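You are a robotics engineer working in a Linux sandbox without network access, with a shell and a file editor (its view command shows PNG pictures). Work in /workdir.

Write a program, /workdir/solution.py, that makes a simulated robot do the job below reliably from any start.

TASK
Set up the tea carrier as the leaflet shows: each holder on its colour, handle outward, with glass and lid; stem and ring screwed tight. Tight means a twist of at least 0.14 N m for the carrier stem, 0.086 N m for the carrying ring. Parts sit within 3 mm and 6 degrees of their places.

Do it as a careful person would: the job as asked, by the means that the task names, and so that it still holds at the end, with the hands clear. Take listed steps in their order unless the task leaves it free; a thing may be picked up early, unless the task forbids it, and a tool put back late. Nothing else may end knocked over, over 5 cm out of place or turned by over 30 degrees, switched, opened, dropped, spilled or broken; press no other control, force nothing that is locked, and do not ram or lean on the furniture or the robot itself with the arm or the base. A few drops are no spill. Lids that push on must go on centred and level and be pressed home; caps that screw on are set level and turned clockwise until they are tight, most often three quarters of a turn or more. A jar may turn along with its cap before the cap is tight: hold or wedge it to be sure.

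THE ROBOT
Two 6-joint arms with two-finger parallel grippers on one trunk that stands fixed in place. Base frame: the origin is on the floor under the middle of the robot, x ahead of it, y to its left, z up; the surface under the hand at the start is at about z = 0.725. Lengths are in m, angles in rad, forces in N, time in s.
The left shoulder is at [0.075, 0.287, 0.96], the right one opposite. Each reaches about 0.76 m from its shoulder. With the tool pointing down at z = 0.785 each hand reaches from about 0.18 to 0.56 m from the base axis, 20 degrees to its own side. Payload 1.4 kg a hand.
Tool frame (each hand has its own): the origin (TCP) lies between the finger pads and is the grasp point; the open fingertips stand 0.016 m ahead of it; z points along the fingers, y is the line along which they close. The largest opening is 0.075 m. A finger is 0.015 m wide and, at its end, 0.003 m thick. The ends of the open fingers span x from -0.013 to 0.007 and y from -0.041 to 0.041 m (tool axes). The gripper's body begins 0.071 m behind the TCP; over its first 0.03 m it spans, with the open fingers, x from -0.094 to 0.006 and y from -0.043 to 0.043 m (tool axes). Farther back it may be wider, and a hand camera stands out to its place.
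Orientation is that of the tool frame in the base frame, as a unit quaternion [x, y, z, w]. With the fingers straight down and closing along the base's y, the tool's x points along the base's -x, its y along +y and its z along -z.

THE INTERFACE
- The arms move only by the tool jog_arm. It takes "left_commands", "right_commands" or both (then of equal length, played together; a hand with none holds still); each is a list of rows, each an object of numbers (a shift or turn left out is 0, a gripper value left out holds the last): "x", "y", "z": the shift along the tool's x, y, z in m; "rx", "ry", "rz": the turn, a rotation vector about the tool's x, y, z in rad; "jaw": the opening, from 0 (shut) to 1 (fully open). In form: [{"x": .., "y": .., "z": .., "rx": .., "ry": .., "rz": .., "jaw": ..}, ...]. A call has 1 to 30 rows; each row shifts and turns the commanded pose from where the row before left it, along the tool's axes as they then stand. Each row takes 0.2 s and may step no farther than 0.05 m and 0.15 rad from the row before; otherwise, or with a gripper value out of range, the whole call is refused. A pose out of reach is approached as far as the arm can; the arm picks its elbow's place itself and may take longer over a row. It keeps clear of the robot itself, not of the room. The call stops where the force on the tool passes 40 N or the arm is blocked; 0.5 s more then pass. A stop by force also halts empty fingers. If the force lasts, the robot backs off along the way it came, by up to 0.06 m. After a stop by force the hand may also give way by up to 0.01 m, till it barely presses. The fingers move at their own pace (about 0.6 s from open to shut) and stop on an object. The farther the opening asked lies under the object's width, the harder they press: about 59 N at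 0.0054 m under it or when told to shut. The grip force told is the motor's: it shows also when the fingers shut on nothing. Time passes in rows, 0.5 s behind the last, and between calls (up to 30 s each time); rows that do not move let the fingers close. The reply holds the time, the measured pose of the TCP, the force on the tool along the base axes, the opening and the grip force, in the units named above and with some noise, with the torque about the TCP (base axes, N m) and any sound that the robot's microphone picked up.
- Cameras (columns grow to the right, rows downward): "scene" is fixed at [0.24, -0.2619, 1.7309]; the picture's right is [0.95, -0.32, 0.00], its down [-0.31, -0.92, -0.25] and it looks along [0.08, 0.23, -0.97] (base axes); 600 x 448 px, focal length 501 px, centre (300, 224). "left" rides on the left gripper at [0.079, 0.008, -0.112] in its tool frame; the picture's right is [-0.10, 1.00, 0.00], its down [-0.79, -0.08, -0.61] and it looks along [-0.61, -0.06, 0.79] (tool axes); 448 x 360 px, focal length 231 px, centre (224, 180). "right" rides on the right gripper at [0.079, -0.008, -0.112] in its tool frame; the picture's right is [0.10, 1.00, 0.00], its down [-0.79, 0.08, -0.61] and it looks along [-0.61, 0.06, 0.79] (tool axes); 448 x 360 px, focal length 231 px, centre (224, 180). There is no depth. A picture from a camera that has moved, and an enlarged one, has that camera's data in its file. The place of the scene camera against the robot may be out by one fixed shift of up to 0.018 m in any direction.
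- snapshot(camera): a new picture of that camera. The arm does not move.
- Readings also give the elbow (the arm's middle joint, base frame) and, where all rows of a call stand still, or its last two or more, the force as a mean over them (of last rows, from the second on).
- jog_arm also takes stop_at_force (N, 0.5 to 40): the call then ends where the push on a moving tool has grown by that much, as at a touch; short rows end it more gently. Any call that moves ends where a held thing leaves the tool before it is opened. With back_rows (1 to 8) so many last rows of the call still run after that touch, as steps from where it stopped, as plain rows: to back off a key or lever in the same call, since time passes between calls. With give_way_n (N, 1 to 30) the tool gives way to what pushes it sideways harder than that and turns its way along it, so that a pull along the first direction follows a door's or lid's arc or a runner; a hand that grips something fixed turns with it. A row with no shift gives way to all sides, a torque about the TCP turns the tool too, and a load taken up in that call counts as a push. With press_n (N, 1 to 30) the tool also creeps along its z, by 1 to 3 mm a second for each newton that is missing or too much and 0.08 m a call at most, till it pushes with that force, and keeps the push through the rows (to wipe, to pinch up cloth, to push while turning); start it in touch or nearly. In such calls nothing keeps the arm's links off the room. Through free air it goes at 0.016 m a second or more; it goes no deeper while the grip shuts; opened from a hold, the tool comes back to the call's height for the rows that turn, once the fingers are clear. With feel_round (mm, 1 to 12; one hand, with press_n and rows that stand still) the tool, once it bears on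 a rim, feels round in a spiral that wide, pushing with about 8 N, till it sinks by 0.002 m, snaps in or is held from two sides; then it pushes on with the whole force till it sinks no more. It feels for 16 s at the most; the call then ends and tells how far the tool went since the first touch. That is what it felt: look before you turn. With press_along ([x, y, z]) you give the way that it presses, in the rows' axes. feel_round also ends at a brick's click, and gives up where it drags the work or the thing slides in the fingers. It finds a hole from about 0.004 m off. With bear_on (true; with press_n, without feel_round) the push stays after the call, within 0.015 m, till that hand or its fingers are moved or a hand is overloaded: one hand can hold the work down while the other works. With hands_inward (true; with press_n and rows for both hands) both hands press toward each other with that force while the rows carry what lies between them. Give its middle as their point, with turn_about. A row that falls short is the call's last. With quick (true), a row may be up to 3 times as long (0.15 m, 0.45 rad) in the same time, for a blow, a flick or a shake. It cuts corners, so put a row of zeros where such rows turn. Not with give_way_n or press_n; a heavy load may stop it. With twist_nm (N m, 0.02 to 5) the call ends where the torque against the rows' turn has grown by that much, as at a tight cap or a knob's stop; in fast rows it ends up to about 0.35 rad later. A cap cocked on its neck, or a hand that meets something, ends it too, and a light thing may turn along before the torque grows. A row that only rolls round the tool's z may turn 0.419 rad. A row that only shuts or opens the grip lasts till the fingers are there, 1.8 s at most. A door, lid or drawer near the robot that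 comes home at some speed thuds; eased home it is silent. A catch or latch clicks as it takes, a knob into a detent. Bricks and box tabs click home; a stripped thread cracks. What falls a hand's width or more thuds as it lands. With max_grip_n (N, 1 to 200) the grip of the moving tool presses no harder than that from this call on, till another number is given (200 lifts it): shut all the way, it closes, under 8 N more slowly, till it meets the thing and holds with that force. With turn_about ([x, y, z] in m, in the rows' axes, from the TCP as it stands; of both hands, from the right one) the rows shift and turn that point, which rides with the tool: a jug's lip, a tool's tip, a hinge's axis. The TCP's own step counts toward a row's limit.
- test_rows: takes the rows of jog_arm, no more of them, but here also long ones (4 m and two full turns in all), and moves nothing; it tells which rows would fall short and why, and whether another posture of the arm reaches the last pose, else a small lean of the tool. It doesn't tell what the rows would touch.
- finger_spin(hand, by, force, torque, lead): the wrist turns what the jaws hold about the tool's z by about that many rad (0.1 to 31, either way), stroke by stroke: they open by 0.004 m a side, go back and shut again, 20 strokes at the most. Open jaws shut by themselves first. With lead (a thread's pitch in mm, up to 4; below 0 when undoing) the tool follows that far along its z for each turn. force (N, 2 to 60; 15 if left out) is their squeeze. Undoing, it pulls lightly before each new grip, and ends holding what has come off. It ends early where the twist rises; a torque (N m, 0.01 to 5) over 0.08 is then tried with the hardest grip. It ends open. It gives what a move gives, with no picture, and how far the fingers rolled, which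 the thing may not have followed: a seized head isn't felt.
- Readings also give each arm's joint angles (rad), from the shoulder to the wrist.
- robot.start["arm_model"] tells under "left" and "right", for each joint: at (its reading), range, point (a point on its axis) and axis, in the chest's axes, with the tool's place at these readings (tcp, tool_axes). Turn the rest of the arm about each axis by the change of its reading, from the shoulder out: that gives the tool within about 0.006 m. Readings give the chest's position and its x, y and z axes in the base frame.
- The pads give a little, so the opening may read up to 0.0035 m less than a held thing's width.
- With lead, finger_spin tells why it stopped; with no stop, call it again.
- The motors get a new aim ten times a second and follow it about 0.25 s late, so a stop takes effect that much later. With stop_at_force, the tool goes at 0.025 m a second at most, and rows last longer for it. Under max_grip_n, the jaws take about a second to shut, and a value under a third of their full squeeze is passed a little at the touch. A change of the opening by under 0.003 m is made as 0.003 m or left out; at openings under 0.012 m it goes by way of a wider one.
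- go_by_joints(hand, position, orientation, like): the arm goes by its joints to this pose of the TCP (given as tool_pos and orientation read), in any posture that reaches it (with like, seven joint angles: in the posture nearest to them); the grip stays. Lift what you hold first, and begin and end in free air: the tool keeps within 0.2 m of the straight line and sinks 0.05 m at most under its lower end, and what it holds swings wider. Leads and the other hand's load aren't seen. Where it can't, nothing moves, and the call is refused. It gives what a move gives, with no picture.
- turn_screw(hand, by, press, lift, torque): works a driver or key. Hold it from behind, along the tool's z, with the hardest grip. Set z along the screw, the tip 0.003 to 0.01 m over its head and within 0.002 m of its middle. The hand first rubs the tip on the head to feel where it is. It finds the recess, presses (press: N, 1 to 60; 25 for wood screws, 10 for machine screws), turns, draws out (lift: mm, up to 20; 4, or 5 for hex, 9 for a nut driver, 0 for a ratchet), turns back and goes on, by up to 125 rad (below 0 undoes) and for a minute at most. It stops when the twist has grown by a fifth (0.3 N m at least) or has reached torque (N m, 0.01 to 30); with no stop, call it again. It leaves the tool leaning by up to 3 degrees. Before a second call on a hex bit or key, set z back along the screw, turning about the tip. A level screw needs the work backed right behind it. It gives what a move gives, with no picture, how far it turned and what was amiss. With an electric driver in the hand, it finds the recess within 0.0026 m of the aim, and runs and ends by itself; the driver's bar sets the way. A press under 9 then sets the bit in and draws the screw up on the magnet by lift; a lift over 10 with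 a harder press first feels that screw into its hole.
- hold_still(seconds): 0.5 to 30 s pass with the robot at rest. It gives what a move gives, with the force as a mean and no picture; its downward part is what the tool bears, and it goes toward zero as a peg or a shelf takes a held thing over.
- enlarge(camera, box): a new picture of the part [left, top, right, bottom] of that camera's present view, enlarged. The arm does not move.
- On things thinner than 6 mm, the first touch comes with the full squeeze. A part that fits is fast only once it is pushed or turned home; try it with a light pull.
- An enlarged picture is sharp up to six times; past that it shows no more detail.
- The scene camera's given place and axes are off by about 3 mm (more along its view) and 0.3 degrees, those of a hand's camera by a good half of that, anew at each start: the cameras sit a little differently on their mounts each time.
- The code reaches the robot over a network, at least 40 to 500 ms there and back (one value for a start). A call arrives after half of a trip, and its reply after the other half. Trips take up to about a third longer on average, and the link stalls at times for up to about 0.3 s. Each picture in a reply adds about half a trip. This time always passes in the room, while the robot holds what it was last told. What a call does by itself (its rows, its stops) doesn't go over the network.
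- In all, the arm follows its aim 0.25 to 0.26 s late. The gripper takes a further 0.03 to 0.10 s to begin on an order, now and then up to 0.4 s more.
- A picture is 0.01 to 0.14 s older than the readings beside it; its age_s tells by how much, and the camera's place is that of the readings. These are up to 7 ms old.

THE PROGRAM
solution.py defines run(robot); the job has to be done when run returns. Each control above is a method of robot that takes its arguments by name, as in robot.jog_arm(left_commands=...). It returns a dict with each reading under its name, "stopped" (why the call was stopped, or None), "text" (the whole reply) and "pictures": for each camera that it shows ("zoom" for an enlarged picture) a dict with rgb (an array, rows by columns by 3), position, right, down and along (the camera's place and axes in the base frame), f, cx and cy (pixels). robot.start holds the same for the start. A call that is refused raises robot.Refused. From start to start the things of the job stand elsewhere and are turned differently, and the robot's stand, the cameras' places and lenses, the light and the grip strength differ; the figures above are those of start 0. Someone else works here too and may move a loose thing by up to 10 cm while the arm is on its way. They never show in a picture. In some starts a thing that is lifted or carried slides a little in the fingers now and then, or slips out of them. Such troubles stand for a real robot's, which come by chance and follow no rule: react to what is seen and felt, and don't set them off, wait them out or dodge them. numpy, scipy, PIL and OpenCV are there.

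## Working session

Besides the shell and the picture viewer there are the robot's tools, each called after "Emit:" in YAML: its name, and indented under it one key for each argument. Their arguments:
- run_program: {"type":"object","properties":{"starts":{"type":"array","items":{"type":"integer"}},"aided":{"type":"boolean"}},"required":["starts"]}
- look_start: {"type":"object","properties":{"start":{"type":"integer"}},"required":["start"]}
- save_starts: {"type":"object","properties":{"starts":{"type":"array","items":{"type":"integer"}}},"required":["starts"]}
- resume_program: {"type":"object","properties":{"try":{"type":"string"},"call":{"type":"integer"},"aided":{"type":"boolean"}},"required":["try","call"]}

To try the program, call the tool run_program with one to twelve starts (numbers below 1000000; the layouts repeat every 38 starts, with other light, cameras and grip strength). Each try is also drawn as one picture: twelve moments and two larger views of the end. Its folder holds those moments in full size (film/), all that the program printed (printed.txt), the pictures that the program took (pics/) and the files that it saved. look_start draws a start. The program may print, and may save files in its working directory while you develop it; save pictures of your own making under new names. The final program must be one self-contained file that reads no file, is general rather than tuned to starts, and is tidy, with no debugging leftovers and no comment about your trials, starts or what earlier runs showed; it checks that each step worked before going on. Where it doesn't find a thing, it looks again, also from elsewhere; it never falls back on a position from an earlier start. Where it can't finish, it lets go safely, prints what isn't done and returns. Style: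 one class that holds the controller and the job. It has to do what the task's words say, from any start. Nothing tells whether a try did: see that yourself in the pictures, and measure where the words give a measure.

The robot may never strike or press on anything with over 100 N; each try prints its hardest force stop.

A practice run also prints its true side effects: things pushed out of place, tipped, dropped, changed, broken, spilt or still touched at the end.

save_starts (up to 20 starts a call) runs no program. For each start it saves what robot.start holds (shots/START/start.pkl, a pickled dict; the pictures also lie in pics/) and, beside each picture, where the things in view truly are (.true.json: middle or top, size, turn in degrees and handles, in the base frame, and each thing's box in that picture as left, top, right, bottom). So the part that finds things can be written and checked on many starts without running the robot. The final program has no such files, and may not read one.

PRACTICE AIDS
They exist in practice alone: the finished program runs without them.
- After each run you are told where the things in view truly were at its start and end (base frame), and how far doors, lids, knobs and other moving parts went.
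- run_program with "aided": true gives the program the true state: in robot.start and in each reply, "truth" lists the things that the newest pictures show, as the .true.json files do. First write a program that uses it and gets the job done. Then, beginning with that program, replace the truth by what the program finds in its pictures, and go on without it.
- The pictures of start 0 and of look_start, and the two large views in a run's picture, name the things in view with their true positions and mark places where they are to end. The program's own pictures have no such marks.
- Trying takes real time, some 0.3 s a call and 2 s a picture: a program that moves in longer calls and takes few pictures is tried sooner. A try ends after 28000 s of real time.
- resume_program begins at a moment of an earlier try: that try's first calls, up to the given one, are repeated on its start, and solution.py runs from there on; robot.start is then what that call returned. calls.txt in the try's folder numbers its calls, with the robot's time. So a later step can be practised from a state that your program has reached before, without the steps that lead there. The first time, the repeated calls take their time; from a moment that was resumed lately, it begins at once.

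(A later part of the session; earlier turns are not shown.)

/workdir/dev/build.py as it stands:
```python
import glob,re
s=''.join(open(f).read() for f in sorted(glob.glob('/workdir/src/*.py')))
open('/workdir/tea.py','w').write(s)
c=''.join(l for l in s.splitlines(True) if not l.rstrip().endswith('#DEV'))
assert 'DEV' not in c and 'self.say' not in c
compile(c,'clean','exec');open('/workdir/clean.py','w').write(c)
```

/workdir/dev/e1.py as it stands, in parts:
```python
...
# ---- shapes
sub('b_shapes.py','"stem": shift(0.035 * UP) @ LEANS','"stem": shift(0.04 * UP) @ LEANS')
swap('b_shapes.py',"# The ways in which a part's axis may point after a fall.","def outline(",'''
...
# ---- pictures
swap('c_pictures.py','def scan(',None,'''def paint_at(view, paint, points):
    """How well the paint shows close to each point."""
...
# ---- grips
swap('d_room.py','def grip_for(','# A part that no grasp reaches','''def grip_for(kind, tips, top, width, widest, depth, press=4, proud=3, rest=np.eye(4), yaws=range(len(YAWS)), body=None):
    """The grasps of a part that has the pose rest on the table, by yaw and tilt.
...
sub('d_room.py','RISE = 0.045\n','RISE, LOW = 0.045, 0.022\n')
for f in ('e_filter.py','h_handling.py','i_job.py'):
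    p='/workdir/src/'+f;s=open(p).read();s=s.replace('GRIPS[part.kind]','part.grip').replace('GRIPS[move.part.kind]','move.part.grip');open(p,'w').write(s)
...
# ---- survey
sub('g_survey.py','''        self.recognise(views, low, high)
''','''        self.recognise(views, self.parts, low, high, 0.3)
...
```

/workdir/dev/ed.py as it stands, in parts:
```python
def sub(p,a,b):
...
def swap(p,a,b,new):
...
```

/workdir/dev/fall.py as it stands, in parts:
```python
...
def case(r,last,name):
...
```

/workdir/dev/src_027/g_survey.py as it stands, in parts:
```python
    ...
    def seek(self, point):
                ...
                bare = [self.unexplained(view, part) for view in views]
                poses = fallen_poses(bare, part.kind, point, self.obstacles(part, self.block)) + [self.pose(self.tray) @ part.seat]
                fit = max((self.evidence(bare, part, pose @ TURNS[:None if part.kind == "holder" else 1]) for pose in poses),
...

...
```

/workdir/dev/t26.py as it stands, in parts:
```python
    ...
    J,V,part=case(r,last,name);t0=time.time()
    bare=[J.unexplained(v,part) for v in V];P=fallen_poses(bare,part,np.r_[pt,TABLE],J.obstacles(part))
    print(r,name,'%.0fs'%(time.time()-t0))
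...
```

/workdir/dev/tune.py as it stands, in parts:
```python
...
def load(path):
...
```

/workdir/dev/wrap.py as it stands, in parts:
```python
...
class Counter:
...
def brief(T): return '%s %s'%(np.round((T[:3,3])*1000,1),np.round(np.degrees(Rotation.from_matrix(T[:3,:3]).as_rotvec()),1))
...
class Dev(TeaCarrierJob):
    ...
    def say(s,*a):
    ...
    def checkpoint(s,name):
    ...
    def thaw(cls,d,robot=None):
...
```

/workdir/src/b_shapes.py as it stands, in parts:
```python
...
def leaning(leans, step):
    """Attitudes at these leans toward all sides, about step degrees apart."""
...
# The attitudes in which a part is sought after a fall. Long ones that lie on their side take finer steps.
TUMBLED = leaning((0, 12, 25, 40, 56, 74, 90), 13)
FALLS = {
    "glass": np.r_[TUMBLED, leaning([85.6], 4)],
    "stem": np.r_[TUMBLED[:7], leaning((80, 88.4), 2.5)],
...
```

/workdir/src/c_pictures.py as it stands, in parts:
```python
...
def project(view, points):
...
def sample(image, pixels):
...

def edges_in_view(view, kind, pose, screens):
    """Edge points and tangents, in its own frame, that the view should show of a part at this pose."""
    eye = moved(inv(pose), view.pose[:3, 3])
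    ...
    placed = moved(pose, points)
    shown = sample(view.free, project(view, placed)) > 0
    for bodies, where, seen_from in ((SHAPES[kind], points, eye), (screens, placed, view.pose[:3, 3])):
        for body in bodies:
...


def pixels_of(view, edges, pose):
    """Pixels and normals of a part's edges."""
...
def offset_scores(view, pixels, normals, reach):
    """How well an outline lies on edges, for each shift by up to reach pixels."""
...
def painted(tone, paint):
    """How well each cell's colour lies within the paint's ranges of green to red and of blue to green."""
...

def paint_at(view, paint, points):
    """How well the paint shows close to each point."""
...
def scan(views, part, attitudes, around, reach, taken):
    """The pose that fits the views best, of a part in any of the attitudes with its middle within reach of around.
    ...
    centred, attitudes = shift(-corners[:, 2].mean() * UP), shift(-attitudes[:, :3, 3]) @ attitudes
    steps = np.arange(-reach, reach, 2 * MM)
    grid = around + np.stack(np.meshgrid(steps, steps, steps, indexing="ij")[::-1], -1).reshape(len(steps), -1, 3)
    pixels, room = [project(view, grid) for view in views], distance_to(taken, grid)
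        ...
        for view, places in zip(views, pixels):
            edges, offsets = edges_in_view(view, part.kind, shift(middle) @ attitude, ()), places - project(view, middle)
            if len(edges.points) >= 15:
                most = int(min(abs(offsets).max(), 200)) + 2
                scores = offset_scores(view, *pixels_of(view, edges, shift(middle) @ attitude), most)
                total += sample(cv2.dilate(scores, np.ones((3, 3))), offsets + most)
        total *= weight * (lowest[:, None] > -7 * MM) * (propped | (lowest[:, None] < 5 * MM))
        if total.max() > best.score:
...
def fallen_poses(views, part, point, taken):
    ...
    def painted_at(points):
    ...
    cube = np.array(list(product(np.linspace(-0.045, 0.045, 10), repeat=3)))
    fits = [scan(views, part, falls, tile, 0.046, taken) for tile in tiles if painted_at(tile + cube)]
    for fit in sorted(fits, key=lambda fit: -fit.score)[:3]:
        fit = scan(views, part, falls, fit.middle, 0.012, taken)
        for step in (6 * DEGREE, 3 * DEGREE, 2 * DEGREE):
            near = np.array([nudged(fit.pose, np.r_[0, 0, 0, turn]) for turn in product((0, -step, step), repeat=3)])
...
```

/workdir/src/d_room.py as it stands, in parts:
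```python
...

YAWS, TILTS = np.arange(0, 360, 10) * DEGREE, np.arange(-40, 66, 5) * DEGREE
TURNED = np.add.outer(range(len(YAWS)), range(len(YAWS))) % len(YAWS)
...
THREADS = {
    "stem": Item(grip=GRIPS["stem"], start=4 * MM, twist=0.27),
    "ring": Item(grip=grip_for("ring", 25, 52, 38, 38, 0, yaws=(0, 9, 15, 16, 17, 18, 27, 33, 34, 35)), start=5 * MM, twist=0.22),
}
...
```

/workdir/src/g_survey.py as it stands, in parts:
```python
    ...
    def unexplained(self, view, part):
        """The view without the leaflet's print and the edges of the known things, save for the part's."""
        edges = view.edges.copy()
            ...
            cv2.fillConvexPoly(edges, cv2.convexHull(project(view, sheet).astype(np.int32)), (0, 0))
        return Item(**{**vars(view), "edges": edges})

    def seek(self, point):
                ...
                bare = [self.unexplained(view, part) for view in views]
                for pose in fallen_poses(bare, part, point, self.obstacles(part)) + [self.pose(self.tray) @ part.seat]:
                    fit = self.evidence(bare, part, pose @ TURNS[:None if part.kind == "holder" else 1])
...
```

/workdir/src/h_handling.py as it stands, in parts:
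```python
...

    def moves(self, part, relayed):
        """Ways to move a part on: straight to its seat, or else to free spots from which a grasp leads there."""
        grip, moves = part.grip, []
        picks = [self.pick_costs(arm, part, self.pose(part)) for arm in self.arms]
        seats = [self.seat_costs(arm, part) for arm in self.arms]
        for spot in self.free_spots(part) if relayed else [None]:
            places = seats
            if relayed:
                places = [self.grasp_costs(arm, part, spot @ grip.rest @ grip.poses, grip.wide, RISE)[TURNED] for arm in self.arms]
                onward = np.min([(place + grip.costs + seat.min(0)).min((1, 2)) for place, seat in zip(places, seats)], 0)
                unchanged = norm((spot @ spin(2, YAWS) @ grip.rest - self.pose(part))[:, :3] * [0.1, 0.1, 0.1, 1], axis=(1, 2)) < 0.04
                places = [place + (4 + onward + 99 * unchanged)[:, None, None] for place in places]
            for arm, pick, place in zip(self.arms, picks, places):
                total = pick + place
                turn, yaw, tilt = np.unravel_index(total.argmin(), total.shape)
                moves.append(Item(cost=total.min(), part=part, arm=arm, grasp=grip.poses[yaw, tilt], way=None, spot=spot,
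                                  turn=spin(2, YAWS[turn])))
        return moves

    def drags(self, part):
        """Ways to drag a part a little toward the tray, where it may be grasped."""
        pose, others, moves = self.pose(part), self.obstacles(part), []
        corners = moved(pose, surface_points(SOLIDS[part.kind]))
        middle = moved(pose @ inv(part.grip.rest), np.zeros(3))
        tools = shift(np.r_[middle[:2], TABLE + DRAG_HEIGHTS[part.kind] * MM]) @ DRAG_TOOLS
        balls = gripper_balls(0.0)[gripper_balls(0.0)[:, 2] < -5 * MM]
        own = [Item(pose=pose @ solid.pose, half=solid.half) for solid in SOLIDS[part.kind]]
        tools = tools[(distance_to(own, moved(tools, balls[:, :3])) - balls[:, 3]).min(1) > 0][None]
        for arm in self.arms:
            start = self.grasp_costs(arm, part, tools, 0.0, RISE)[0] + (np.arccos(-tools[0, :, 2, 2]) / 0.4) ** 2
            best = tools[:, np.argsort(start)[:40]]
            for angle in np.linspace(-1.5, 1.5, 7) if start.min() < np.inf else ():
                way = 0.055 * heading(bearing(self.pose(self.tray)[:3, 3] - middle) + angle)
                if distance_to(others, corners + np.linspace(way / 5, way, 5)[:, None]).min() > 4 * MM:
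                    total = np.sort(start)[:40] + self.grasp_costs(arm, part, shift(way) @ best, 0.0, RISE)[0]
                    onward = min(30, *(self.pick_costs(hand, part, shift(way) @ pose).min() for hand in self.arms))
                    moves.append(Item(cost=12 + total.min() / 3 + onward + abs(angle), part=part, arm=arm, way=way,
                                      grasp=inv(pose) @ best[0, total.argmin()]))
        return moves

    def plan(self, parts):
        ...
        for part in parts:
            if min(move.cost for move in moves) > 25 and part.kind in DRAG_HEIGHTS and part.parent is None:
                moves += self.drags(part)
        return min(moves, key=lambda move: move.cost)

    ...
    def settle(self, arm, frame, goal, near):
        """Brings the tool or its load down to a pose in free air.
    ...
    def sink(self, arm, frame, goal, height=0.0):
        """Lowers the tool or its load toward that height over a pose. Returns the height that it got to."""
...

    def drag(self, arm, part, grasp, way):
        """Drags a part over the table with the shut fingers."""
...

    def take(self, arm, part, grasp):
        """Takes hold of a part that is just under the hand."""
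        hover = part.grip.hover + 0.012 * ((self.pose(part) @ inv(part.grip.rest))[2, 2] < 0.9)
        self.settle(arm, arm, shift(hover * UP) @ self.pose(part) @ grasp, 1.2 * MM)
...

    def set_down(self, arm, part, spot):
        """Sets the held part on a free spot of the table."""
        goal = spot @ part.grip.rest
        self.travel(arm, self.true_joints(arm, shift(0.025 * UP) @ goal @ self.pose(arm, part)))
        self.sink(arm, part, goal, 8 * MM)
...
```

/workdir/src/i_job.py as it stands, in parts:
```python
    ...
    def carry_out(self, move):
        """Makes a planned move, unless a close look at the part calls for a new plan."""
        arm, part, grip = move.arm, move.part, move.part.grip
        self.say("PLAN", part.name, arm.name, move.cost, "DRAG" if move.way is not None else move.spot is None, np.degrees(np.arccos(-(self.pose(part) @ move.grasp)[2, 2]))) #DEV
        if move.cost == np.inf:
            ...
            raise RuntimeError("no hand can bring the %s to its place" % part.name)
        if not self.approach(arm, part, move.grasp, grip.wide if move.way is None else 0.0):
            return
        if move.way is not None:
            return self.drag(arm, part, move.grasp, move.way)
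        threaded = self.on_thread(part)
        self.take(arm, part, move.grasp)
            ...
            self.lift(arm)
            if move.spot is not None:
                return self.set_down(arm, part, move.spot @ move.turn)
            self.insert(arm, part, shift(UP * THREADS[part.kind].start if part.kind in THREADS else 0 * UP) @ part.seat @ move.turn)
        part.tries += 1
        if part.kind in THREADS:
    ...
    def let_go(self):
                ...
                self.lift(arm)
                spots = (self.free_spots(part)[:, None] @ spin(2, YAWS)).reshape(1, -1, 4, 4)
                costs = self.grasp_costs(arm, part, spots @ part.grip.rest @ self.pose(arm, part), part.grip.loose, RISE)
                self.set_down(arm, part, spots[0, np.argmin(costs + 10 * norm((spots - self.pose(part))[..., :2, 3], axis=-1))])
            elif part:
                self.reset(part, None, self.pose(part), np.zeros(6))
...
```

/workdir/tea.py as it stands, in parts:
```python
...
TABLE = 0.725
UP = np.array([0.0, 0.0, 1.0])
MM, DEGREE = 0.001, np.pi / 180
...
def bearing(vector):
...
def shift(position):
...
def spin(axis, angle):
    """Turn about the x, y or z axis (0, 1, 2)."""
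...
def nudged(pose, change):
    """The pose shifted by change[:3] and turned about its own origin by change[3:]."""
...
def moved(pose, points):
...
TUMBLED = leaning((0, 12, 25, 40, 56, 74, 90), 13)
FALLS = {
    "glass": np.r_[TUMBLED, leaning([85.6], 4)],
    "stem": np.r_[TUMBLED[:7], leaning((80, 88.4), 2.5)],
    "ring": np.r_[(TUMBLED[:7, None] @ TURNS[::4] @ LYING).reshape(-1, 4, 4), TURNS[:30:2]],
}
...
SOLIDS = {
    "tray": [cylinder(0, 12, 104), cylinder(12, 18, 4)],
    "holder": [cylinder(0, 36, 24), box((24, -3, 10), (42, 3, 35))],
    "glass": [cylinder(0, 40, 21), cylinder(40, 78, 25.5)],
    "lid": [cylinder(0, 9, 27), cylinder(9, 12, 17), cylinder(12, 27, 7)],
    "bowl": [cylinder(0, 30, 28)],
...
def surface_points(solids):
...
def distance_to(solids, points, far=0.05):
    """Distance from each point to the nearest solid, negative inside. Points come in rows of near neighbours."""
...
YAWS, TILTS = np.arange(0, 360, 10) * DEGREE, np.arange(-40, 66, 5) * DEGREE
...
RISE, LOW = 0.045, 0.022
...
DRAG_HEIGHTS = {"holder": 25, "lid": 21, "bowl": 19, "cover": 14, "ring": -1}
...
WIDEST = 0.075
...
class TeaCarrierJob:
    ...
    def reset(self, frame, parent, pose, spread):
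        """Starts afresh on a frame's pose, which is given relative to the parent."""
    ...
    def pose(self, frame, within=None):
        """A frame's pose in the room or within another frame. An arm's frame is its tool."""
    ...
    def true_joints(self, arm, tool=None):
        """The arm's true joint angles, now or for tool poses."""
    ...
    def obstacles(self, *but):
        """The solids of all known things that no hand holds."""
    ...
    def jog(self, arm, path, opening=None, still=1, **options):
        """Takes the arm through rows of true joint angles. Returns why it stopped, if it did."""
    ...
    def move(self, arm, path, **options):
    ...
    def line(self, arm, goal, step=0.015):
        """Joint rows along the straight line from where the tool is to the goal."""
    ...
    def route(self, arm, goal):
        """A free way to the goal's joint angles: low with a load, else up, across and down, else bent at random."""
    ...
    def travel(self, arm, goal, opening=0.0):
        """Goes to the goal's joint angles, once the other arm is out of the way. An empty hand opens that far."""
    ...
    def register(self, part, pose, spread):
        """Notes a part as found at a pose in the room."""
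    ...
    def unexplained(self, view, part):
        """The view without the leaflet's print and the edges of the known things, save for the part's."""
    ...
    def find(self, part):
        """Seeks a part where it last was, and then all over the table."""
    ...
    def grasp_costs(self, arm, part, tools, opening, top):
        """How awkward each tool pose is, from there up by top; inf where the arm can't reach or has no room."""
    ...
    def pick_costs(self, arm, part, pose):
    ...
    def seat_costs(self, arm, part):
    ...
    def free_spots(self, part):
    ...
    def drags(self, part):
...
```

```bash
cd /workdir/dev; cat > e2.py <<'E'
from ed import *
sub('c_pictures.py','''def edges_in_view(view, kind, pose, screens):
    """Edge points and tangents, in its own frame, that the view should show of a part at this pose."""''','''def edges_in_view(view, kind, pose, screens, framed=True):
    """Edge points and tangents, in its own frame, that the view should show of a part at this pose."""''')
sub('c_pictures.py','shown = sample(view.free, project(view, placed)) > 0\n','shown = (sample(view.free, project(view, placed)) > 0) | (not framed)\n')
sub('c_pictures.py','''            edges, offsets = edges_in_view(view, part.kind, shift(middle) @ attitude, ()), places - project(view, middle)
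            if len(edges.points) >= 15:
                most = int(min(abs(offsets).max(), 200)) + 2
                scores = offset_scores(view, *pixels_of(view, edges, shift(middle) @ attitude), most)
                total += sample(cv2.dilate(scores, np.ones((3, 3))), offsets + most)
''','''            pose, offsets = shift(middle) @ attitude, places - project(view, middle)
            most = int(min(abs(offsets).max(), 200)) + 2
            scores = offset_scores(view, *pixels_of(view, edges_in_view(view, part.kind, pose, (), False), pose), most)
            total += sample(cv2.dilate(scores, np.ones((3, 3))), offsets + most)
''')
sub('c_pictures.py','''    fits = [scan(views, part, falls, tile, 0.046, taken) for tile in tiles if painted_at(tile + cube)]
    for fit in sorted(fits, key=lambda fit: -fit.score)[:3]:
        fit = scan(views, part, falls, fit.middle, 0.012, taken)
''','''    fits = [scan([halved(view) for view in views], part, falls, tile, 0.046, taken) for tile in tiles if painted_at(tile + cube)]
    for fit in sorted(fits, key=lambda fit: -fit.score)[:3]:
        fit = scan(views, part, falls, fit.middle, 0.028, taken)
''')
sub('c_pictures.py','def paint_at(','''def halved(view):
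    """The view at half its size, in which outlines need to fit only roughly."""
    tone, edges, free = (cv2.resize(image, None, fx=0.5, fy=0.5, interpolation=cv2.INTER_AREA) for image in (view.tone, view.edges, view.free))
    return Item(pose=view.pose, f=view.f / 2, centre=view.centre / 2 - 0.25, tone=tone, free=free,
                edges=edges / (norm(edges, axis=2, keepdims=True) + 0.2))


def paint_at(''')
sub('c_pictures.py','''    steps = np.arange(-reach, reach, 2 * MM)
''','''    steps = np.arange(-reach, reach, max(2 * MM, reach / 15))
''')
sub('b_shapes.py','TUMBLED = leaning((0, 12, 25, 40, 56, 74, 90), 13)','TUMBLED = leaning((0, 12, 25, 40, 56, 74, 90, 105), 14)')
sub('b_shapes.py','leaning([85.6], 4)','leaning([85.6], 5)')
E
python e2.py; python build.py; python t26.py
```

```text
027_16 glass green 36s
   [ 221.8 -234.8  743.2] [-46.5  60.1   8. ] lean 76 0.22
   [ 274.2 -213.7  737. ] [-53.6  29.1   6.9] lean 61 0.24
   [ 274.  -214.5  737.2] [-52.2  26.2   8.2] lean 58 0.24
027_18 lid blue 23s
   [ 298.1 -173.3  737.7] [-2.   0.1  6. ] lean 2 0.78
   [364.5 -86.7 729.1] [14.3 12.6 -6.2] lean 19 0.4
   [ 231.9 -219.3  753.7] [  -5.7 -103.5    1.9] lean 104 0.28
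027_17 holder red 22s
   [452.4 -81.4 764.6] [51.4 92.1  0.8] lean 105 0.52
   [453.2 -81.3 764.2] [49.  91.8 -1.6] lean 104 0.52
   [350.9 -58.5 728.2] [ 8.4  8.  -0.3] lean 12 0.23
027_4 holder yellow 31s
027_4 holder yellow 33s
   [665.6 258.6 742.2] [-88.3  16.3   4. ] lean 90 0.36
   [542.7 270.6 765.3] [-2.3 88.  -5.5] lean 88 0.28
   [546.9 256.3 750.5] [-82.5  34.6   7.5] lean 89 0.27
027_17 holder red 15s
   [454.8 -80.8 762.1] [55.6 87.5  2.9] lean 104 0.74
027_18 ring 24s
   [ 389.8 -189.9  741.4] [ 83.4 -57.7 -40.7] lean 98 0.25
   [ 335.8 -218.6  739.8] [52.2 92.9 82.5] lean 94 0.29
   [ 348.5 -237.   734.4] [ 16.5 105.9 118.6] lean 83 0.29
027_18 ring 29s
   [ 486.2 -127.1  721.7] [ -4.2 -14.2 100.8] lean 13 0.36
   [ 485.4 -129.3  721.6] [-10.   -7.6 101.6] lean 11 0.37
027_16 glass blue 43s
   [ 485.9 -240.3  759.8] [-41.1  93.7   0.6] lean 102 0.29
   [ 485.9 -239.5  759.8] [-41.1  93.7   0.6] lean 102 0.29
   [ 470.4 -187.2  756.8] [ 32.5 -34.9  -1.2] lean 48 0.11
```

```bash
cd /workdir/dev; cat > t28.py <<'E'
from fall import *
J,V,part=case('027_16',109,'glass green');bare=[J.unexplained(v,part) for v in V];T=J.obstacles(part)
C=[halved(v) for v in bare];m=np.array([.26,-.189,.747])
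def show(f): return '%.2f(%.0f,l%.0f,y%.0f,z%.0f)'%(f.score,norm(f.middle-m)*1e3,np.degrees(np.arccos(f.pose[2,2])),np.degrees(bearing(f.pose[:3,2])),f.middle[2]*1e3-725)
for A in(leaning([85.6],5),TUMBLED):
  for W in(C,bare):
    print(*[show(scan(W,part,A,np.array([.322+x,-.225+y,.775]),.046,T)) for x,y in product((-.09,0),(0,.09))],'|',show(scan(W,part,A,m,.028,T)),show(scan(W,part,A,m,.01,T)))
E
python t28.py
```

```text
2.05(19,l86,y40,z32) 1.29(13,l86,y20,z19) 1.61(35,l86,y-155,z22) 1.63(28,l86,y-140,z19) | 2.23(0,l86,y130,z22) 2.23(0,l86,y130,z22)
1.82(27,l86,y45,z41) 1.09(10,l86,y25,z22) 1.35(26,l86,y-145,z19) 1.41(28,l86,y-140,z22) | 2.46(0,l86,y130,z22) 2.46(0,l86,y130,z22)
1.87(23,l90,y42,z29) 1.59(21,l56,y65,z35) 1.60(27,l74,y-144,z38) 1.76(32,l56,y65,z35) | 2.14(15,l74,y43,z28) 1.95(11,l74,y43,z24)
1.69(22,l90,y42,z32) 1.45(23,l56,y65,z38) 1.45(27,l74,y-144,z29) 1.50(27,l56,y49,z38) | 1.88(18,l74,y43,z32) 1.66(6,l90,y138,z26)
```

```bash
cd /workdir/dev; cat > e2.py <<'E'
from ed import *
swap('c_pictures.py','def halved(',None,'''def halved(view):
    """The view at half its size, in which outlines need to fit only roughly."""
    edges, free, paint = (cv2.resize(image, None, fx=0.5, fy=0.5, interpolation=cv2.INTER_AREA) for image in (view.edges, view.free, view.paint))
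    return Item(pose=view.pose, f=view.f / 2, centre=view.centre / 2 - 0.25, free=free, paint=paint,
                edges=edges / (norm(edges, axis=2, keepdims=True) + 0.2))


def paint_at(views, points):
    return np.mean([sample(view.paint, project(view, points)) for view in views], 0)


def scan(views, kind, attitudes, around, reach, taken):
    """For each attitude of a part, the place within reach of around where it fits the views best.

    The part has to rest on the table or be close to one of the solids that are taken."""
    corners = surface_points(SOLIDS[kind])
    centred, attitudes = shift(-corners[:, 2].mean() * UP), shift(-attitudes[:, :3, 3]) @ attitudes
    steps = np.arange(-reach, reach, max(2 * MM, reach / 15))
    grid = around + np.stack(np.meshgrid(steps, steps, steps, indexing="ij")[::-1], -1).reshape(len(steps), -1, 3)
    pixels, room = [project(view, grid) for view in views], distance_to(taken, grid)
    propped, weight = room < norm(moved(centred, corners), axis=1).max(), (room > 0) * (1 + paint_at(views, grid))
    for attitude in attitudes @ centred:
        lowest = grid[:, 0, 2] + moved(attitude, corners)[:, 2].min() - TABLE
        middle = around + UP * steps[abs(lowest).argmin()] * (reach > 0.02)
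        pose, total = shift(middle) @ attitude, np.zeros(room.shape)
        for view, places in zip(views, pixels):
            offsets = places - project(view, middle)
            most = int(min(abs(offsets).max(), 200)) + 2
            scores = offset_scores(view, *pixels_of(view, edges_in_view(view, kind, pose, (), False), pose), most)
            total += sample(cv2.dilate(scores, np.ones((3, 3))), offsets + most)
        total *= weight * (lowest[:, None] > -7 * MM) * (propped | (lowest[:, None] < 5 * MM))
        middle = grid.reshape(-1, 3)[total.argmax()]
        yield Item(score=total.max(), middle=middle, pose=shift(middle) @ attitude)


def fallen_poses(views, kind, point, taken):
    """The likeliest poses, where its paint shows, of a part that has come to rest anyhow near a point on the table."""
    def best(fits):
        return max(fits, key=lambda fit: fit.score)

    def refined(fit, step, reach):
        turns = product((0, -step, step), repeat=3) if step else [(0, 0, 0)]
        return best(scan(views, kind, np.array([nudged(fit.pose, np.r_[0, 0, 0, turn]) for turn in turns]), fit.middle, reach, taken))

    tiles = point + np.array(list(product((-0.09, 0, 0.09), (-0.09, 0, 0.09), [0.05])))
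    cube, small = np.array(list(product(np.linspace(-0.045, 0.045, 10), repeat=3))), [halved(view) for view in views]
    rough = [scan(small, kind, FALLS.get(kind, TUMBLED), tile, 0.046, taken) for tile in tiles if paint_at(small, tile + cube).max() > 0.3]
    fits = sorted((refined(best(fits), 0, 0.014) for fits in zip(*rough)), key=lambda fit: -fit.score)[:4]
    for step in (6 * DEGREE, 3 * DEGREE, 2 * DEGREE):
        fits = [refined(fit, step, 0.006) for fit in fits]
    return [fit.pose for fit in fits if paint_at(views, fit.middle[None])[0] > 0.3]


''')
sub('g_survey.py','''        return Item(**{**vars(view), "edges": edges})
''','''        paint = cv2.dilate(cv2.blur(painted(view.tone, part.paint), (5, 5)), np.ones((15, 15)))
        return Item(**{**vars(view), "edges": edges, "paint": np.maximum(paint, 0.4 * (part.paint == "clear"))})
''')
sub('g_survey.py','''"""The view without the leaflet's print and the edges of the known things, save for the part's."""''','''"""The view without the leaflet's print and the edges of other things, and with a map of the part's paint."""''')
sub('g_survey.py','fallen_poses(bare, part, point','fallen_poses(bare, part.kind, point')
E
python e2.py; python build.py; sed -i 's/fallen_poses(bare,part,/fallen_poses(bare,part.kind,/' t26.py; python t26.py
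```

```text
027_16 glass green 33s
   [ 285.1 -218.1  746. ] [-62.7 -59.6  -3.4] lean 86 0.37
   [ 287.9 -216.4  744.6] [-67.3 -53.3   7.6] lean 86 0.39
   [ 219.2 -232.1  740. ] [-49.6  53.2  -5.2] lean 73 0.23
   [ 222.6 -230.7  758. ] [-51.3  63.8   3.4] lean 82 0.23
027_18 lid blue 22s
   [ 297.7 -173.5  737.8] [-3.   1.8 -2.9] lean 4 0.78
   [ 298.  -173.2  737.7] [-1.   0.  -7.3] lean 1 0.78
   [ 298.9 -173.2  738.7] [-0.9  0.7  3.2] lean 1 0.77
   [ 298.9 -172.6  737.7] [-3.1  0.6 -7.2] lean 3 0.79
027_17 holder red 17s
   [452.5 -81.4 765.2] [51.6 94.  -0.1] lean 107 0.53
   [453.2 -81.1 760.6] [68.7 76.6 18. ] lean 102 0.51
   [453.2 -81.4 763.2] [51.1 90.5  1.3] lean 104 0.54
   [484.6 -99.7 755.2] [-41.7 -67.7  -0.6] lean 79 0.38
027_4 holder yellow 27s
027_4 holder yellow 25s
   [680.1 257.4 744.1] [-84.5  28.8   0.1] lean 89 0.38
   [665.7 258.7 745.5] [-92.4  14.1   4.5] lean 93 0.37
   [680.4 254.7 756.3] [-96.2  23.5   7.2] lean 99 0.37
   [542.7 270.6 765.3] [-2.3 88.  -5.5] lean 88 0.28
027_17 holder red 12s
   [454.8 -80.8 762.1] [55.6 87.5  2.9] lean 104 0.74
   [454.1 -91.2 773.9] [38.6 81.5 -5.4] lean 90 0.39
   [460.1 -85.3 757.7] [36.8 71.1 -9.9] lean 80 0.35
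   [ 496.1 -103.8  755.1] [ -12.  -102.9  -10.7] lean 103 0.32
027_18 ring 16s
   [ 332.8 -237.2  721.6] [ 16.5  -4.9 153.9] lean 12 0.36
   [ 376.7 -236.9  737.6] [  35.4 -111.4 -118.6] lean 88 0.33
   [ 346.  -237.1  735.5] [ 17.7 104.7 115.5] lean 83 0.31
   [ 377.  -236.   737.2] [  30.3 -110.8 -119.3] lean 87 0.32
027_18 ring 20s
   [ 485.4 -127.2  723.5] [-12.2  -5.  101.7] lean 11 0.37
   [ 486.5 -127.2  721.5] [-10.   -7.8 100.6] lean 11 0.38
   [ 484.7 -133.8  727.6] [-12.6  -5.6  94.4] lean 12 0.33
   [467.8 -81.7 726.2] [ -6.9 -18.3 130. ] lean 16 0.37
027_16 glass blue 34s
   [ 487.6 -239.4  764.9] [-52.   93.7  -6.2] lean 107 0.29
   [ 501.5 -256.8  768.3] [-72.2  82.1   1.3] lean 109 0.31
   [ 485.1 -240.3  763. ] [-27.3 100.9  13.2] lean 104 0.28
   [ 481.5 -220.   764.3] [  1.  106.5  12.5] lean 106 0.29
```

```bash
cd /workdir/dev; cat > t29.py <<'E'
from wrap import *
import glob
for r in('026_start9','026_start13'):
  last=None
  for f in sorted(glob.glob('../runs/%s/views/*.pkl'%r)):
    d=pickle.load(open(f,'rb'))[0];A=[a for a in d['arms'] if a.held]
    if not A or A[0].held.name==last: continue
    last=A[0].held.name;J=Dev.thaw(f);arm=[a for a in J.arms if a.held][0];part=arm.held
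    if part.kind in('holder','glass','lid') and part.colour not in('red','green'): continue
    G=shift(-.02*UP*(part.kind!='stem'))@J.pose(arm);arm.joints=arm.joints+J.true_joints(arm,G)-J.true_joints(arm)
    T=J.pose(J.tray)@shift((part.grip.depth+.02)*UP)@part.seat@spin(2,YAWS[:1 if part.kind=='holder' else None])@J.pose(arm,part)
    c=J.grasp_costs(arm,part,T[None],.05,.01)[0]
    if c.min()==np.inf: continue
    t0=time.time();print(part.name,end=':');rows=J.route(arm,J.true_joints(arm,T[c.argmin()]));print('     rows',len(rows),'%.1fs'%(time.time()-t0),len(J.free_spots(part)))
E
python t29.py
```

```text
holder for the green place:  low [22 22 22 22 35 35 35 48 61 61 61 61 61 61 35] [0 0 0 0 0 0 0 0 0 0 0 0 0 0 0] 21
     rows 21 0.2s 22
holder for the red place:  low [22 22 22 22 22 22 22 22 22 22 35 35 35 35 35 35 35 35 35 35 35] [ 0 -2 -4 -6 -6 -6 -6 -6 -6 -6 -6 -6 -6 -6 -6 -6 -6 -6 -4 -2  0] 20
     rows 42 0.3s 30
glass for the red place:  low [22 22 22 22 22 22 22 22 35 48 61 61 61 61] [0 0 0 0 0 0 2 2 2 2 2 2 0 0] 20
     rows 20 0.4s 30
glass for the green place:  low [ 22  22  22  22  22  35  48  74 100 100 100  74  61  61  61] [ 0  2  2  2  4  4  4  4  2  0  0 -2 -2 -2  0] 20
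     rows 27 0.5s 30
lid for the red place:  low [ 22  22  22  22  22  22  22  22  22  35  48  74 113 113 113 113 113 113 113 113] [ 0 -2 -4 -4 -4 -4 -4 -4 -4 -4 -4 -4 -4 -4 -4 -4 -4 -4 -2  0] 21
     rows 30 0.5s 30
lid for the green place:  low [ 22  22  22  35  48  48  61  74  87 113 113 113 113] [0 0 0 0 0 0 0 0 0 0 0 0 0] 20
     rows 17 0.5s 30
stem:  low [ 61  61  61  61  48  35  35  48  61  87 113 126 126 113 113  74] [0 0 0 0 0 0 0 0 0 0 0 0 0 0 0 0] 20
     rows 22 0.7s 30
bowl:  low [ 22  22  22  22  22  22  22  22  35  48  74 113 126 139 152 178 204 204] [ 0 -2 -4 -4 -4 -4 -4 -4 -4 -4 -4 -4 -4 -4 -4 -4 -4  0] 20
     rows 28 0.8s 30
cover:  low [ 22  22  22  22  22  22  22  22  22  22  22  22  22  22  35  48  74 113 126 152 178 204 204] [ 0  0  0  0  0  0  0  0  0  0 -2 -4 -6 -6 -6 -6 -6 -6 -6 -6 -6 -4  0] 19
     rows 36 0.8s 30
holder for the red place:  low [22 22 22 35 35 35 35 35 35 35 35 35 35] [0 0 0 0 0 0 0 0 0 0 0 0 0] 20
     rows 14 0.2s 17
holder for the green place:  low [22 22 22 35 35 35 35 35 35 35 35 35 35 35] [0 0 2 2 2 2 2 2 2 2 2 2 0 0] 23
     rows 17 0.2s 20
glass for the red place:  low [22 22 35 48 48 35 35 35 48 61 48 48 48 61 61 61 61] [ 0  0  0 -2 -4 -6 -6 -6 -6 -4  0  2  2  2  2  2  0] 20
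     rows 25 0.4s 30
glass for the green place:  low [22 22 22 22 22 22 22 22 22 35 48 61 61 61 61] [0 2 2 2 2 0 0 0 0 0 0 0 0 0 0] 15
     rows 18 0.4s 30
lid for the red place:  low [ 22  22  22  35  48  74 100 113 113 113 113 113 113 113 113] [0 0 2 4 6 6 6 4 2 0 0 0 0 0 0] 20
     rows 26 0.6s 30
lid for the green place:  low [ 22  22  22  22  35  22  22  22  22  22  22  22  22  22  22  22  35  48  74  87 113 113 113 113] [ 0 -2 -4 -4 -4 -2 -2 -2 -2 -2 -2 -2 -2 -2 -2  0  2  2  2  2  0  0  0  0] 22
     rows 35 0.7s 30
stem:  low [ 61  61  61  61  48  35  22  22  22  35  48  74 100 113 113 113 100  61] [0 0 0 0 0 0 0 0 0 0 0 0 0 0 0 0 0 0] 17
     rows 23 0.7s 30
bowl:  low [ 22  22  22  22  22  22  22  35  48  74 113 126 139 152 178 204 204] [ 0 -2 -2 -2 -2 -2 -2 -4 -4 -4 -4 -4 -4 -4 -4 -4  0] 20
     rows 27 0.8s 30
cover:  low [ 22  22  22  22  22  22  22  22  22  22  35  48  74 113 126 152 178 204 204] [ 0 -2 -2 -2 -2 -2 -2 -2 -2 -4 -4 -4 -4 -4 -4 -6 -6 -4  0] 20
     rows 32 0.8s 30
```

```bash
cd /workdir/dev; cat > inj.py <<'E'
from wrap import *
def guarded(J,f,n=4):
    for _ in range(n):
        try:
            if f(): return
        except (RuntimeError,J.robot.Refused) as e: J.say('MISHAP',e);J.let_go()
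def spill(J,part,lean,height=.02):
    "dev only: let a held part fall, leaning"
    g=part.grip;best=Item(cost=np.inf);S=J.free_spots(part);S=S[np.argsort(norm(S[:,:2,3]-[.4,0],axis=1))[:8]]
    for arm in J.arms:
        picks=J.pick_costs(arm,part,J.pose(part))-np.where(np.isfinite(g.costs),g.costs,0)
        for t in range(0,len(TILTS),2):
            y=picks[:,t].argmin()
            if picks[y,t]==np.inf: continue
            grasp=g.poses[y,t]
            C=(S[:,None,None]@spin(2,YAWS)[:,None]@spin(1,np.array([-lean,lean])*DEGREE)).reshape(-1,4,4)@spin(2,-YAWS[y])@g.rest
            mid=moved(C,surface_points(SOLIDS[part.kind]));C[:,2,3]+=TABLE+height-mid[...,2].min(-1);mid=moved(C,surface_points(SOLIDS[part.kind]))
            c=J.grasp_costs(arm,part,(C@grasp)[None],WIDEST,RISE)[0]+picks[y,t]-100*np.minimum(distance_to(J.obstacles(part),mid*[1,1,0]+[0,0,TABLE+.01]).min(1),.04)+8*norm(C[:,:2,3]-[.4,0],axis=1)
            if c.min()<best.cost: best=Item(cost=c.min(),arm=arm,grasp=grasp,pose=C[c.argmin()])
    J.say('SPILL',part.name,best.cost,brief(best.pose));arm=best.arm
    def f():
        if not part.found: J.find(part)
        J.approach(arm,part,best.grasp,g.wide);J.take(arm,part,best.grasp);J.lift(arm);return True
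    guarded(J,f)
    J.travel(arm,J.true_joints(arm,best.pose@best.grasp));J.jog(arm,[],WIDEST,still=8);J.rise(arm,.06);J.let_go()
def upright(J,part):
    def f():
        if not part.found: J.find(part)
        ms=J.moves(part,True);m=min(ms,key=lambda m:m.cost)
        if m.cost>25 and part.kind in DRAG_HEIGHTS: m=min(ms+J.drags(part),key=lambda m:m.cost)
        P=J.pose(part);J.carry_out(m)
        return m.way is None and part.found and norm((J.pose(part)-P)[:2,3])>.025
    guarded(J,f,6);J.say('UPRIGHT',part.name,part.found,brief(J.pose(part)))
def test(J,s):
    J.get_bearings();J.checkpoint('holder');K=lambda k:[p for p in J.parts if p.kind==k];near=lambda k,n=0:sorted(K(k),key=lambda p:norm(J.pose(p)[:2,3]-[.36,0]))[n]
    for p in J.parts:
        if not p.found: J.find(p)
    if s in(16,1):
        for n in(0,1): p=near('glass',n);spill(J,p,50,.01);J.checkpoint('spilt%d'%n);upright(J,p)
    if s==17:
        p=near('holder');spill(J,p,70,.005);J.checkpoint('spilt');upright(J,p)
    if s==0: spill(J,J.stem,65,.005);J.checkpoint('spilt');J.complete([J.stem])
E
cat > ../solution.py <<'E'
import sys,os
sys.path.insert(0,'/workdir/dev')
from inj import *
def run(robot):
    J=Dev(Counter(robot));t0=time.time();s=int(os.getcwd().split('start')[-1])
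    try: test(J,s) if s in(16,1,17,0) else J.run()
    except Exception: J.say(traceback.format_exc());print(traceback.format_exc()[-300:])
    print('real %.0f cpu %.0f calls %d'%(time.time()-t0,time.process_time(),J.robot.n))
E
cat > t30.py <<'E'
from inj import *
import inj
class Stop(Exception): pass
def g(*a): raise Stop
inj.guarded=g
for s,k,l in((16,'glass',50),(1,'glass',50),(17,'holder',70),(0,'stem',65)):
    J=Dev.thaw('../runs/027_start%d/cp_holder.pkl'%s);p=sorted([p for p in J.parts if p.kind==k],key=lambda p:norm(J.pose(p)[:2,3]-[.36,0]))[0]
    try: spill(J,p,l,.01)
    except Stop: pass
    # planning for the lying part
    lean={'glass':85.6,'holder':90,'stem':88.4}[k];S=J.free_spots(p);S=S[norm(S[:,:2,3]-[.4,0],axis=1).argmin()];o=[]
    for y in range(0,360,45):
        Q=S@spin(2,y*DEGREE)@spin(1,lean*DEGREE)@shift(-surface_points(SOLIDS[k])[:,2].mean()*UP)@spin(2,2.2*(k=='holder'));Q[2,3]+=TABLE-moved(Q,surface_points(SOLIDS[k]))[:,2].min();J.register(p,Q,np.zeros(6));m=J.plan([p]);o.append('%.0f%s'%(m.cost,'D' if m.way is not None else 'R' if m.spot is not None else ''))
    print(s,k,o,flush=True)
E
python t30.py
```

```text
SPILL glass for the green place -1.6057577692816194 [ 360. -200.  751.] [ 39.  -32.8 -37.4]
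16 glass ['inf', 'inf', '7', '4', '4', '7', 'inf', '7']
SPILL glass for the blue place -2.5707412688292424 [ 340.  -150.   751.1] [ 25.5 -44.1  37.4]
1 glass ['6', 'inf', '6', 'inf', 'inf', '3', '6', '6']
SPILL holder for the red place -2.8329059418692712 [400.  120.  769.6] [-90.9  -8.  125.9]
17 holder ['43D', '43D', '43D', '43D', '43D', '43D', '43D', '43D']
SPILL stem -0.8452306452249095 [470.  60. 745.] [ 45.   53.7 -70.7]
0 stem ['inf', 'inf', 'inf', 'inf', 'inf', 'inf', 'inf', 'inf']
```

```bash
cd /workdir/dev; cat > t30.py <<'E'
from inj import *
np.set_printoptions(precision=0)
print(TILTS/DEGREE)
for s,k,l in((16,'glass',50),(17,'holder',70),(0,'stem',65)):
    J=Dev.thaw('../runs/027_start%d/cp_holder.pkl'%s);p=sorted([p for p in J.parts if p.kind==k],key=lambda p:norm(J.pose(p)[:2,3]-[.36,0]))[0]
    f=lambda a:' '.join('%2.0f'%x if x<99 else ' -' for x in a)
    print(k,'usable',f(p.grip.costs.min(0)));print(k,'seat  ',f(np.min([J.seat_costs(a,p).min((0,1)) for a in J.arms],0)))
    S=J.free_spots(p);print(k,'spots ',f(np.min([J.grasp_costs(a,p,q@p.grip.poses,p.grip.wide,RISE).min(0) for a in J.arms for q in S],0)))
    lean={'glass':85.6,'holder':90,'stem':88.4}[k];S=S[norm(S[:,:2,3]-[.4,0],axis=1).argmin()];o=[]
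    for y in range(0,360,60):
        Q=S@spin(2,y*DEGREE)@spin(1,lean*DEGREE)@shift(-surface_points(SOLIDS[k])[:,2].mean()*UP)@spin(2,1.*(k=='holder'));Q[2,3]+=TABLE-moved(Q,surface_points(SOLIDS[k]))[:,2].min();J.register(p,Q,np.zeros(6))
        print(k,'%6d'%y,f(np.min([J.pick_costs(a,p,Q).min(0) for a in J.arms],0)))
E
python t30.py
```

```text
[-40. -35. -30. -25. -20. -15. -10.  -5.   0.   5.  10.  15.  20.  25.  30.  35.  40.  45.  50.  55.  60.  65.]
glass usable  1  1  1  1  0  0  0  0  0  0  0  0  0  1  1  1  1  2  2  3  3  4
glass seat    1  1  0  0  0  0  0  0  0  0  0  0  0  0  0  0  0  0  0  0  0  0
glass spots   0  0  0  0  0  0  0  0  0  0  0  0  0  0  0  0  0  0  0  0  0  0
glass      0  -  -  -  -  -  -  -  -  -  -  -  -  -  -  -  -  -  -  -  -  -  -
glass     60  -  -  -  -  -  -  -  -  -  -  -  -  -  -  -  -  -  -  -  -  -  -
glass    120  6  5  -  -  -  -  -  -  -  -  -  -  -  -  -  -  -  -  -  -  8  8
glass    180  4  3  -  -  -  -  -  -  -  -  -  -  -  -  -  -  -  -  -  -  -  -
glass    240  -  -  -  -  -  -  -  -  -  -  -  -  -  -  -  -  -  -  -  -  -  -
glass    300  -  -  -  -  -  -  -  -  -  -  -  -  -  -  -  -  -  -  9  8  7  6
holder usable  1  1  1  1  0  0  0  0  0  0  0  0  0  1  1  1  1  2  2  3  3  4
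holder seat    3  3  3  3  2  2  2  2  2  2  2  2  2  2  2  2  2  2  2  2  3  -
holder spots   0  0  0  0  0  0  0  0  0  0  0  0  0  0  0  0  0  0  0  0  -  -
holder      0  -  -  -  -  -  -  -  -  -  -  -  -  -  -  -  -  -  -  -  -  -  -
holder     60  -  -  -  -  -  -  -  -  -  -  -  -  -  -  -  -  -  -  -  -  8  5
holder    120  -  -  -  -  -  -  -  -  -  -  -  -  -  -  -  -  -  -  -  -  -  -
holder    180  3  4  -  -  -  -  -  -  -  -  -  -  -  -  -  -  -  -  -  -  -  -
holder    240  8  -  -  -  -  -  -  -  -  -  -  -  -  -  -  -  -  -  - 10 10  -
holder    300  6  -  -  -  -  -  -  -  -  -  -  -  -  -  -  -  -  -  -  6  5  5
stem usable  1  1  1  1  0  0  0  0  0  0  0  0  0  1  1  1  1  2  2  3  3  4
stem seat    -  -  -  -  -  -  1  0  0  0  0  0  0  0  0  0  0  0  0  0  0  0
stem spots   1  1  0  0  0  0  0  0  0  0  0  0  0  0  0  0  0  0  0  0  0  0
stem      0  -  -  -  -  -  -  -  -  -  -  -  -  -  -  -  -  -  -  -  -  -  -
stem     60  -  -  -  -  -  -  -  -  -  -  -  -  -  -  -  -  -  -  -  -  -  -
stem    120  -  -  -  -  -  -  -  -  -  -  -  -  -  -  -  -  -  -  -  -  - 12
stem    180  -  -  -  -  -  -  -  -  -  -  -  -  -  -  -  -  -  -  -  -  -  -
stem    240  -  -  -  -  -  -  -  -  -  -  -  -  -  -  -  -  -  -  -  -  -  -
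stem    300  -  -  -  -  -  -  -  -  -  -  -  -  -  -  -  -  -  -  -  -  -  -
```

```bash
cd /workdir/dev; cat > e3.py <<'E'
from ed import *
sub('d_room.py','np.arange(-40, 66, 5) * DEGREE','np.r_[-90, -40:66:5, 75, 90] * DEGREE')
swap('h_handling.py','    def moves(','    def drags(','''    def moves(self, part, relayed):
        """Ways to move a part on: straight to its seat, or else to free spots from which a grasp leads there."""
        grip, pose, moves = part.grip, self.pose(part), []
        picks = [self.pick_costs(arm, part, pose) for arm in self.arms]
        seats = [self.seat_costs(arm, part) for arm in self.arms]
        for spot in self.free_spots(part) if relayed else [None]:
            places, goals = seats, part.seat @ spin(2, YAWS)
            if relayed:
                goals = spot @ spin(2, YAWS) @ grip.rest
                places = [self.grasp_costs(arm, part, goals[0] @ grip.poses, grip.wide, RISE)[TURNED] for arm in self.arms]
                onward = np.min([(place + grip.costs + seat.min(0)).min((1, 2)) for place, seat in zip(places, seats)], 0)
                unchanged = norm((goals - pose) * [0.1, 0.1, 0.1, 1], axis=(1, 2)) < 0.04
                places = [place + (4 + onward + 99 * unchanged)[:, None, None] for place in places]
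            for arm, pick, place in zip(self.arms, picks, places):
                total = pick + place
                turn, yaw, tilt = np.unravel_index(total.argmin(), total.shape)
                moves.append(Item(cost=total.min(), part=part, arm=arm, grasp=grip.poses[yaw, tilt], goal=goals[turn],
                                  sort="relay" if relayed else "seat"))
        return moves

    def toppled(self, part):
        return (self.pose(part) @ inv(part.grip.rest))[2, 2] < 0.7

    def turnings(self, part):
        """Ways to lay a toppled part down anew, turned so that a grasp can right it."""
        grip, pose, moves = part.grip, self.pose(part), []
        corners, level = moved(pose, surface_points(SOLIDS[part.kind])), abs((pose @ grip.poses)[..., 2, 1]) < 0.09
        picks = [self.pick_costs(arm, part, pose)[level] for arm in self.arms]
        unfit = 99 * (abs(TILTS[np.nonzero(level)[1]]) > 56 * DEGREE)
        for spot in self.free_spots(part)[:12] if level.any() else ():
            ways = spot @ spin(2, YAWS) @ shift(-np.r_[corners[:, :2].mean(0), corners[:, 2].min()])
            places = [self.grasp_costs(arm, part, (ways @ pose)[:, None] @ grip.poses[level], grip.wide, RISE) for arm in self.arms]
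            onward = (np.min(places, 0) + unfit).min(1) + 99 * (distance_to(self.obstacles(part), moved(ways, corners)).min(1) < 0.012)
            for arm, pick, place in zip(self.arms, picks, places):
                total = 12 + pick + place + onward[:, None]
                turn, grasp = np.unravel_index(total.argmin(), total.shape)
                moves.append(Item(cost=total.min(), part=part, arm=arm, grasp=grip.poses[level][grasp], goal=ways[turn] @ pose, sort="relay"))
        return moves

''')
sub('h_handling.py','''part=part, arm=arm, way=way,
                                      grasp=inv(pose) @ best[0, total.argmin()]))''','''part=part, arm=arm,
                                      grasp=inv(pose) @ best[0, total.argmin()], goal=shift(way) @ pose, sort="drag"))''')
sub('h_handling.py','''            if min(move.cost for move in moves) > 25 and part.kind in DRAG_HEIGHTS and part.parent is None:
                moves += self.drags(part)
''','''            if min(move.cost for move in moves) > 25 and part.parent is None:
                moves += self.turnings(part) if self.toppled(part) else self.drags(part) if part.kind in DRAG_HEIGHTS else []
''')
swap('h_handling.py','    def drag(','    def take(','''    def drag(self, arm, part, grasp, goal):
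        """Drags a part over the table with the shut fingers."""
        self.settle(arm, arm, shift(0.018 * UP) @ self.pose(part) @ grasp, 2 * MM)
        self.sink(arm, arm, self.pose(part) @ grasp)
        part.found = False
        self.move(arm, self.line(arm, goal @ grasp, 4 * MM))
        self.rise(arm, RISE)
        self.reset(part, None, goal, np.zeros(6))

''')
sub('h_handling.py','''0.012 * ((self.pose(part) @ inv(part.grip.rest))[2, 2] < 0.9)''','0.012 * self.toppled(part)')
sub('h_handling.py','''    def set_down(self, arm, part, spot):
        """Sets the held part on a free spot of the table."""
        goal = spot @ part.grip.rest
''','''    def set_down(self, arm, part, goal):
        """Sets the held part down at a pose on the table."""
''')
sub('i_job.py','"DRAG" if move.way is not None else move.spot is None','move.sort')
sub('i_job.py','''        if not self.approach(arm, part, move.grasp, grip.wide if move.way is None else 0.0):
            return
        if move.way is not None:
            return self.drag(arm, part, move.grasp, move.way)
''','''        if not self.approach(arm, part, move.grasp, 0.0 if move.sort == "drag" else part.grip.wide):
            return
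        if move.sort == "drag":
            return self.drag(arm, part, move.grasp, move.goal)
''')
sub('i_job.py','''            if move.spot is not None:
                return self.set_down(arm, part, move.spot @ move.turn)
            self.insert(arm, part, shift(UP * THREADS[part.kind].start if part.kind in THREADS else 0 * UP) @ part.seat @ move.turn)
''','''            if move.sort == "relay":
                return self.set_down(arm, part, move.goal)
            self.insert(arm, part, shift(THREADS[part.kind].start * UP) @ move.goal if part.kind in THREADS else move.goal)
''')
sub('i_job.py','arm, part, grip = move.arm, move.part, move.part.grip','arm, part = move.arm, move.part')
sub('i_job.py','''                spots = (self.free_spots(part)[:, None] @ spin(2, YAWS)).reshape(1, -1, 4, 4)
                costs = self.grasp_costs(arm, part, spots @ part.grip.rest @ self.pose(arm, part), part.grip.loose, RISE)
                self.set_down(arm, part, spots[0, np.argmin(costs + 10 * norm((spots - self.pose(part))[..., :2, 3], axis=-1))])
''','''                goals = (self.free_spots(part)[:, None] @ spin(2, YAWS) @ part.grip.rest).reshape(1, -1, 4, 4)
                costs = self.grasp_costs(arm, part, goals @ self.pose(arm, part), part.grip.loose, RISE)
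                self.set_down(arm, part, goals[0, np.argmin(costs + 10 * norm((goals - self.pose(part))[..., :2, 3], axis=-1))])
''')
s=open('inj.py').read()
i=s.index("        ms=J.moves(part,True)");j=s.index("    guarded(J,f,6)")
s=s[:i]+'''        ms=J.moves(part,True);m=min(ms,key=lambda m:m.cost)
        if m.cost>25 and J.toppled(part): m=min(ms+J.turnings(part),key=lambda m:m.cost)
        P=J.pose(part);J.carry_out(m)
        return part.found and not J.toppled(part)
'''+s[j:]
open('inj.py','w').write(s.replace('range(0,len(TILTS),2)','range(1,len(TILTS)-2,2)'))
E
python e3.py; python build.py; cat > t30.py <<'E'
from inj import *
for s,k,l in((16,'glass',50),(1,'glass',50),(17,'holder',70),(0,'stem',65)):
    J=Dev.thaw('../runs/027_start%d/cp_holder.pkl'%s);p=sorted([p for p in J.parts if p.kind==k],key=lambda p:norm(J.pose(p)[:2,3]-[.36,0]))[0]
    lean={'glass':85.6,'holder':90,'stem':88.4}[k];S=J.free_spots(p)[:8];S=S[norm(S[:,:2,3]-[.4,0],axis=1).argmin()];o=[];t0=time.time()
    for y in range(0,360,45):
        Q=S@spin(2,y*DEGREE)@spin(1,lean*DEGREE)@shift(-surface_points(SOLIDS[k])[:,2].mean()*UP)@spin(2,1.*(k=='holder'));Q[2,3]+=TABLE-moved(Q,surface_points(SOLIDS[k]))[:,2].min();J.register(p,Q,np.zeros(6));m=J.plan([p]);o.append('%.0f%s%.0f'%(m.cost,m.sort[0],np.degrees(np.arccos(m.goal[2,2]))))
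    print(s,k,o,time.time()-t0,flush=True)
E
python t30.py
```

```text
16 glass ['21r86', '22r86', '7s0', '4s0', '4s0', '7s0', '14s0', '7s0'] 35.10317659378052
1 glass ['8s0', '4s0', '6s0', '2s0', '8s0', '3s0', '4s0', '14s0'] 7.996864318847656
17 holder ['17r90', '17r90', '12r0', '19r90', '8s0', '7s0', '12r0', '14r0'] 55.4963276386261
0 stem ['infs0', '13s0', '19r0', 'infs0', 'infs0', 'infs0', 'infs0', '33r88'] 38.41820001602173
```

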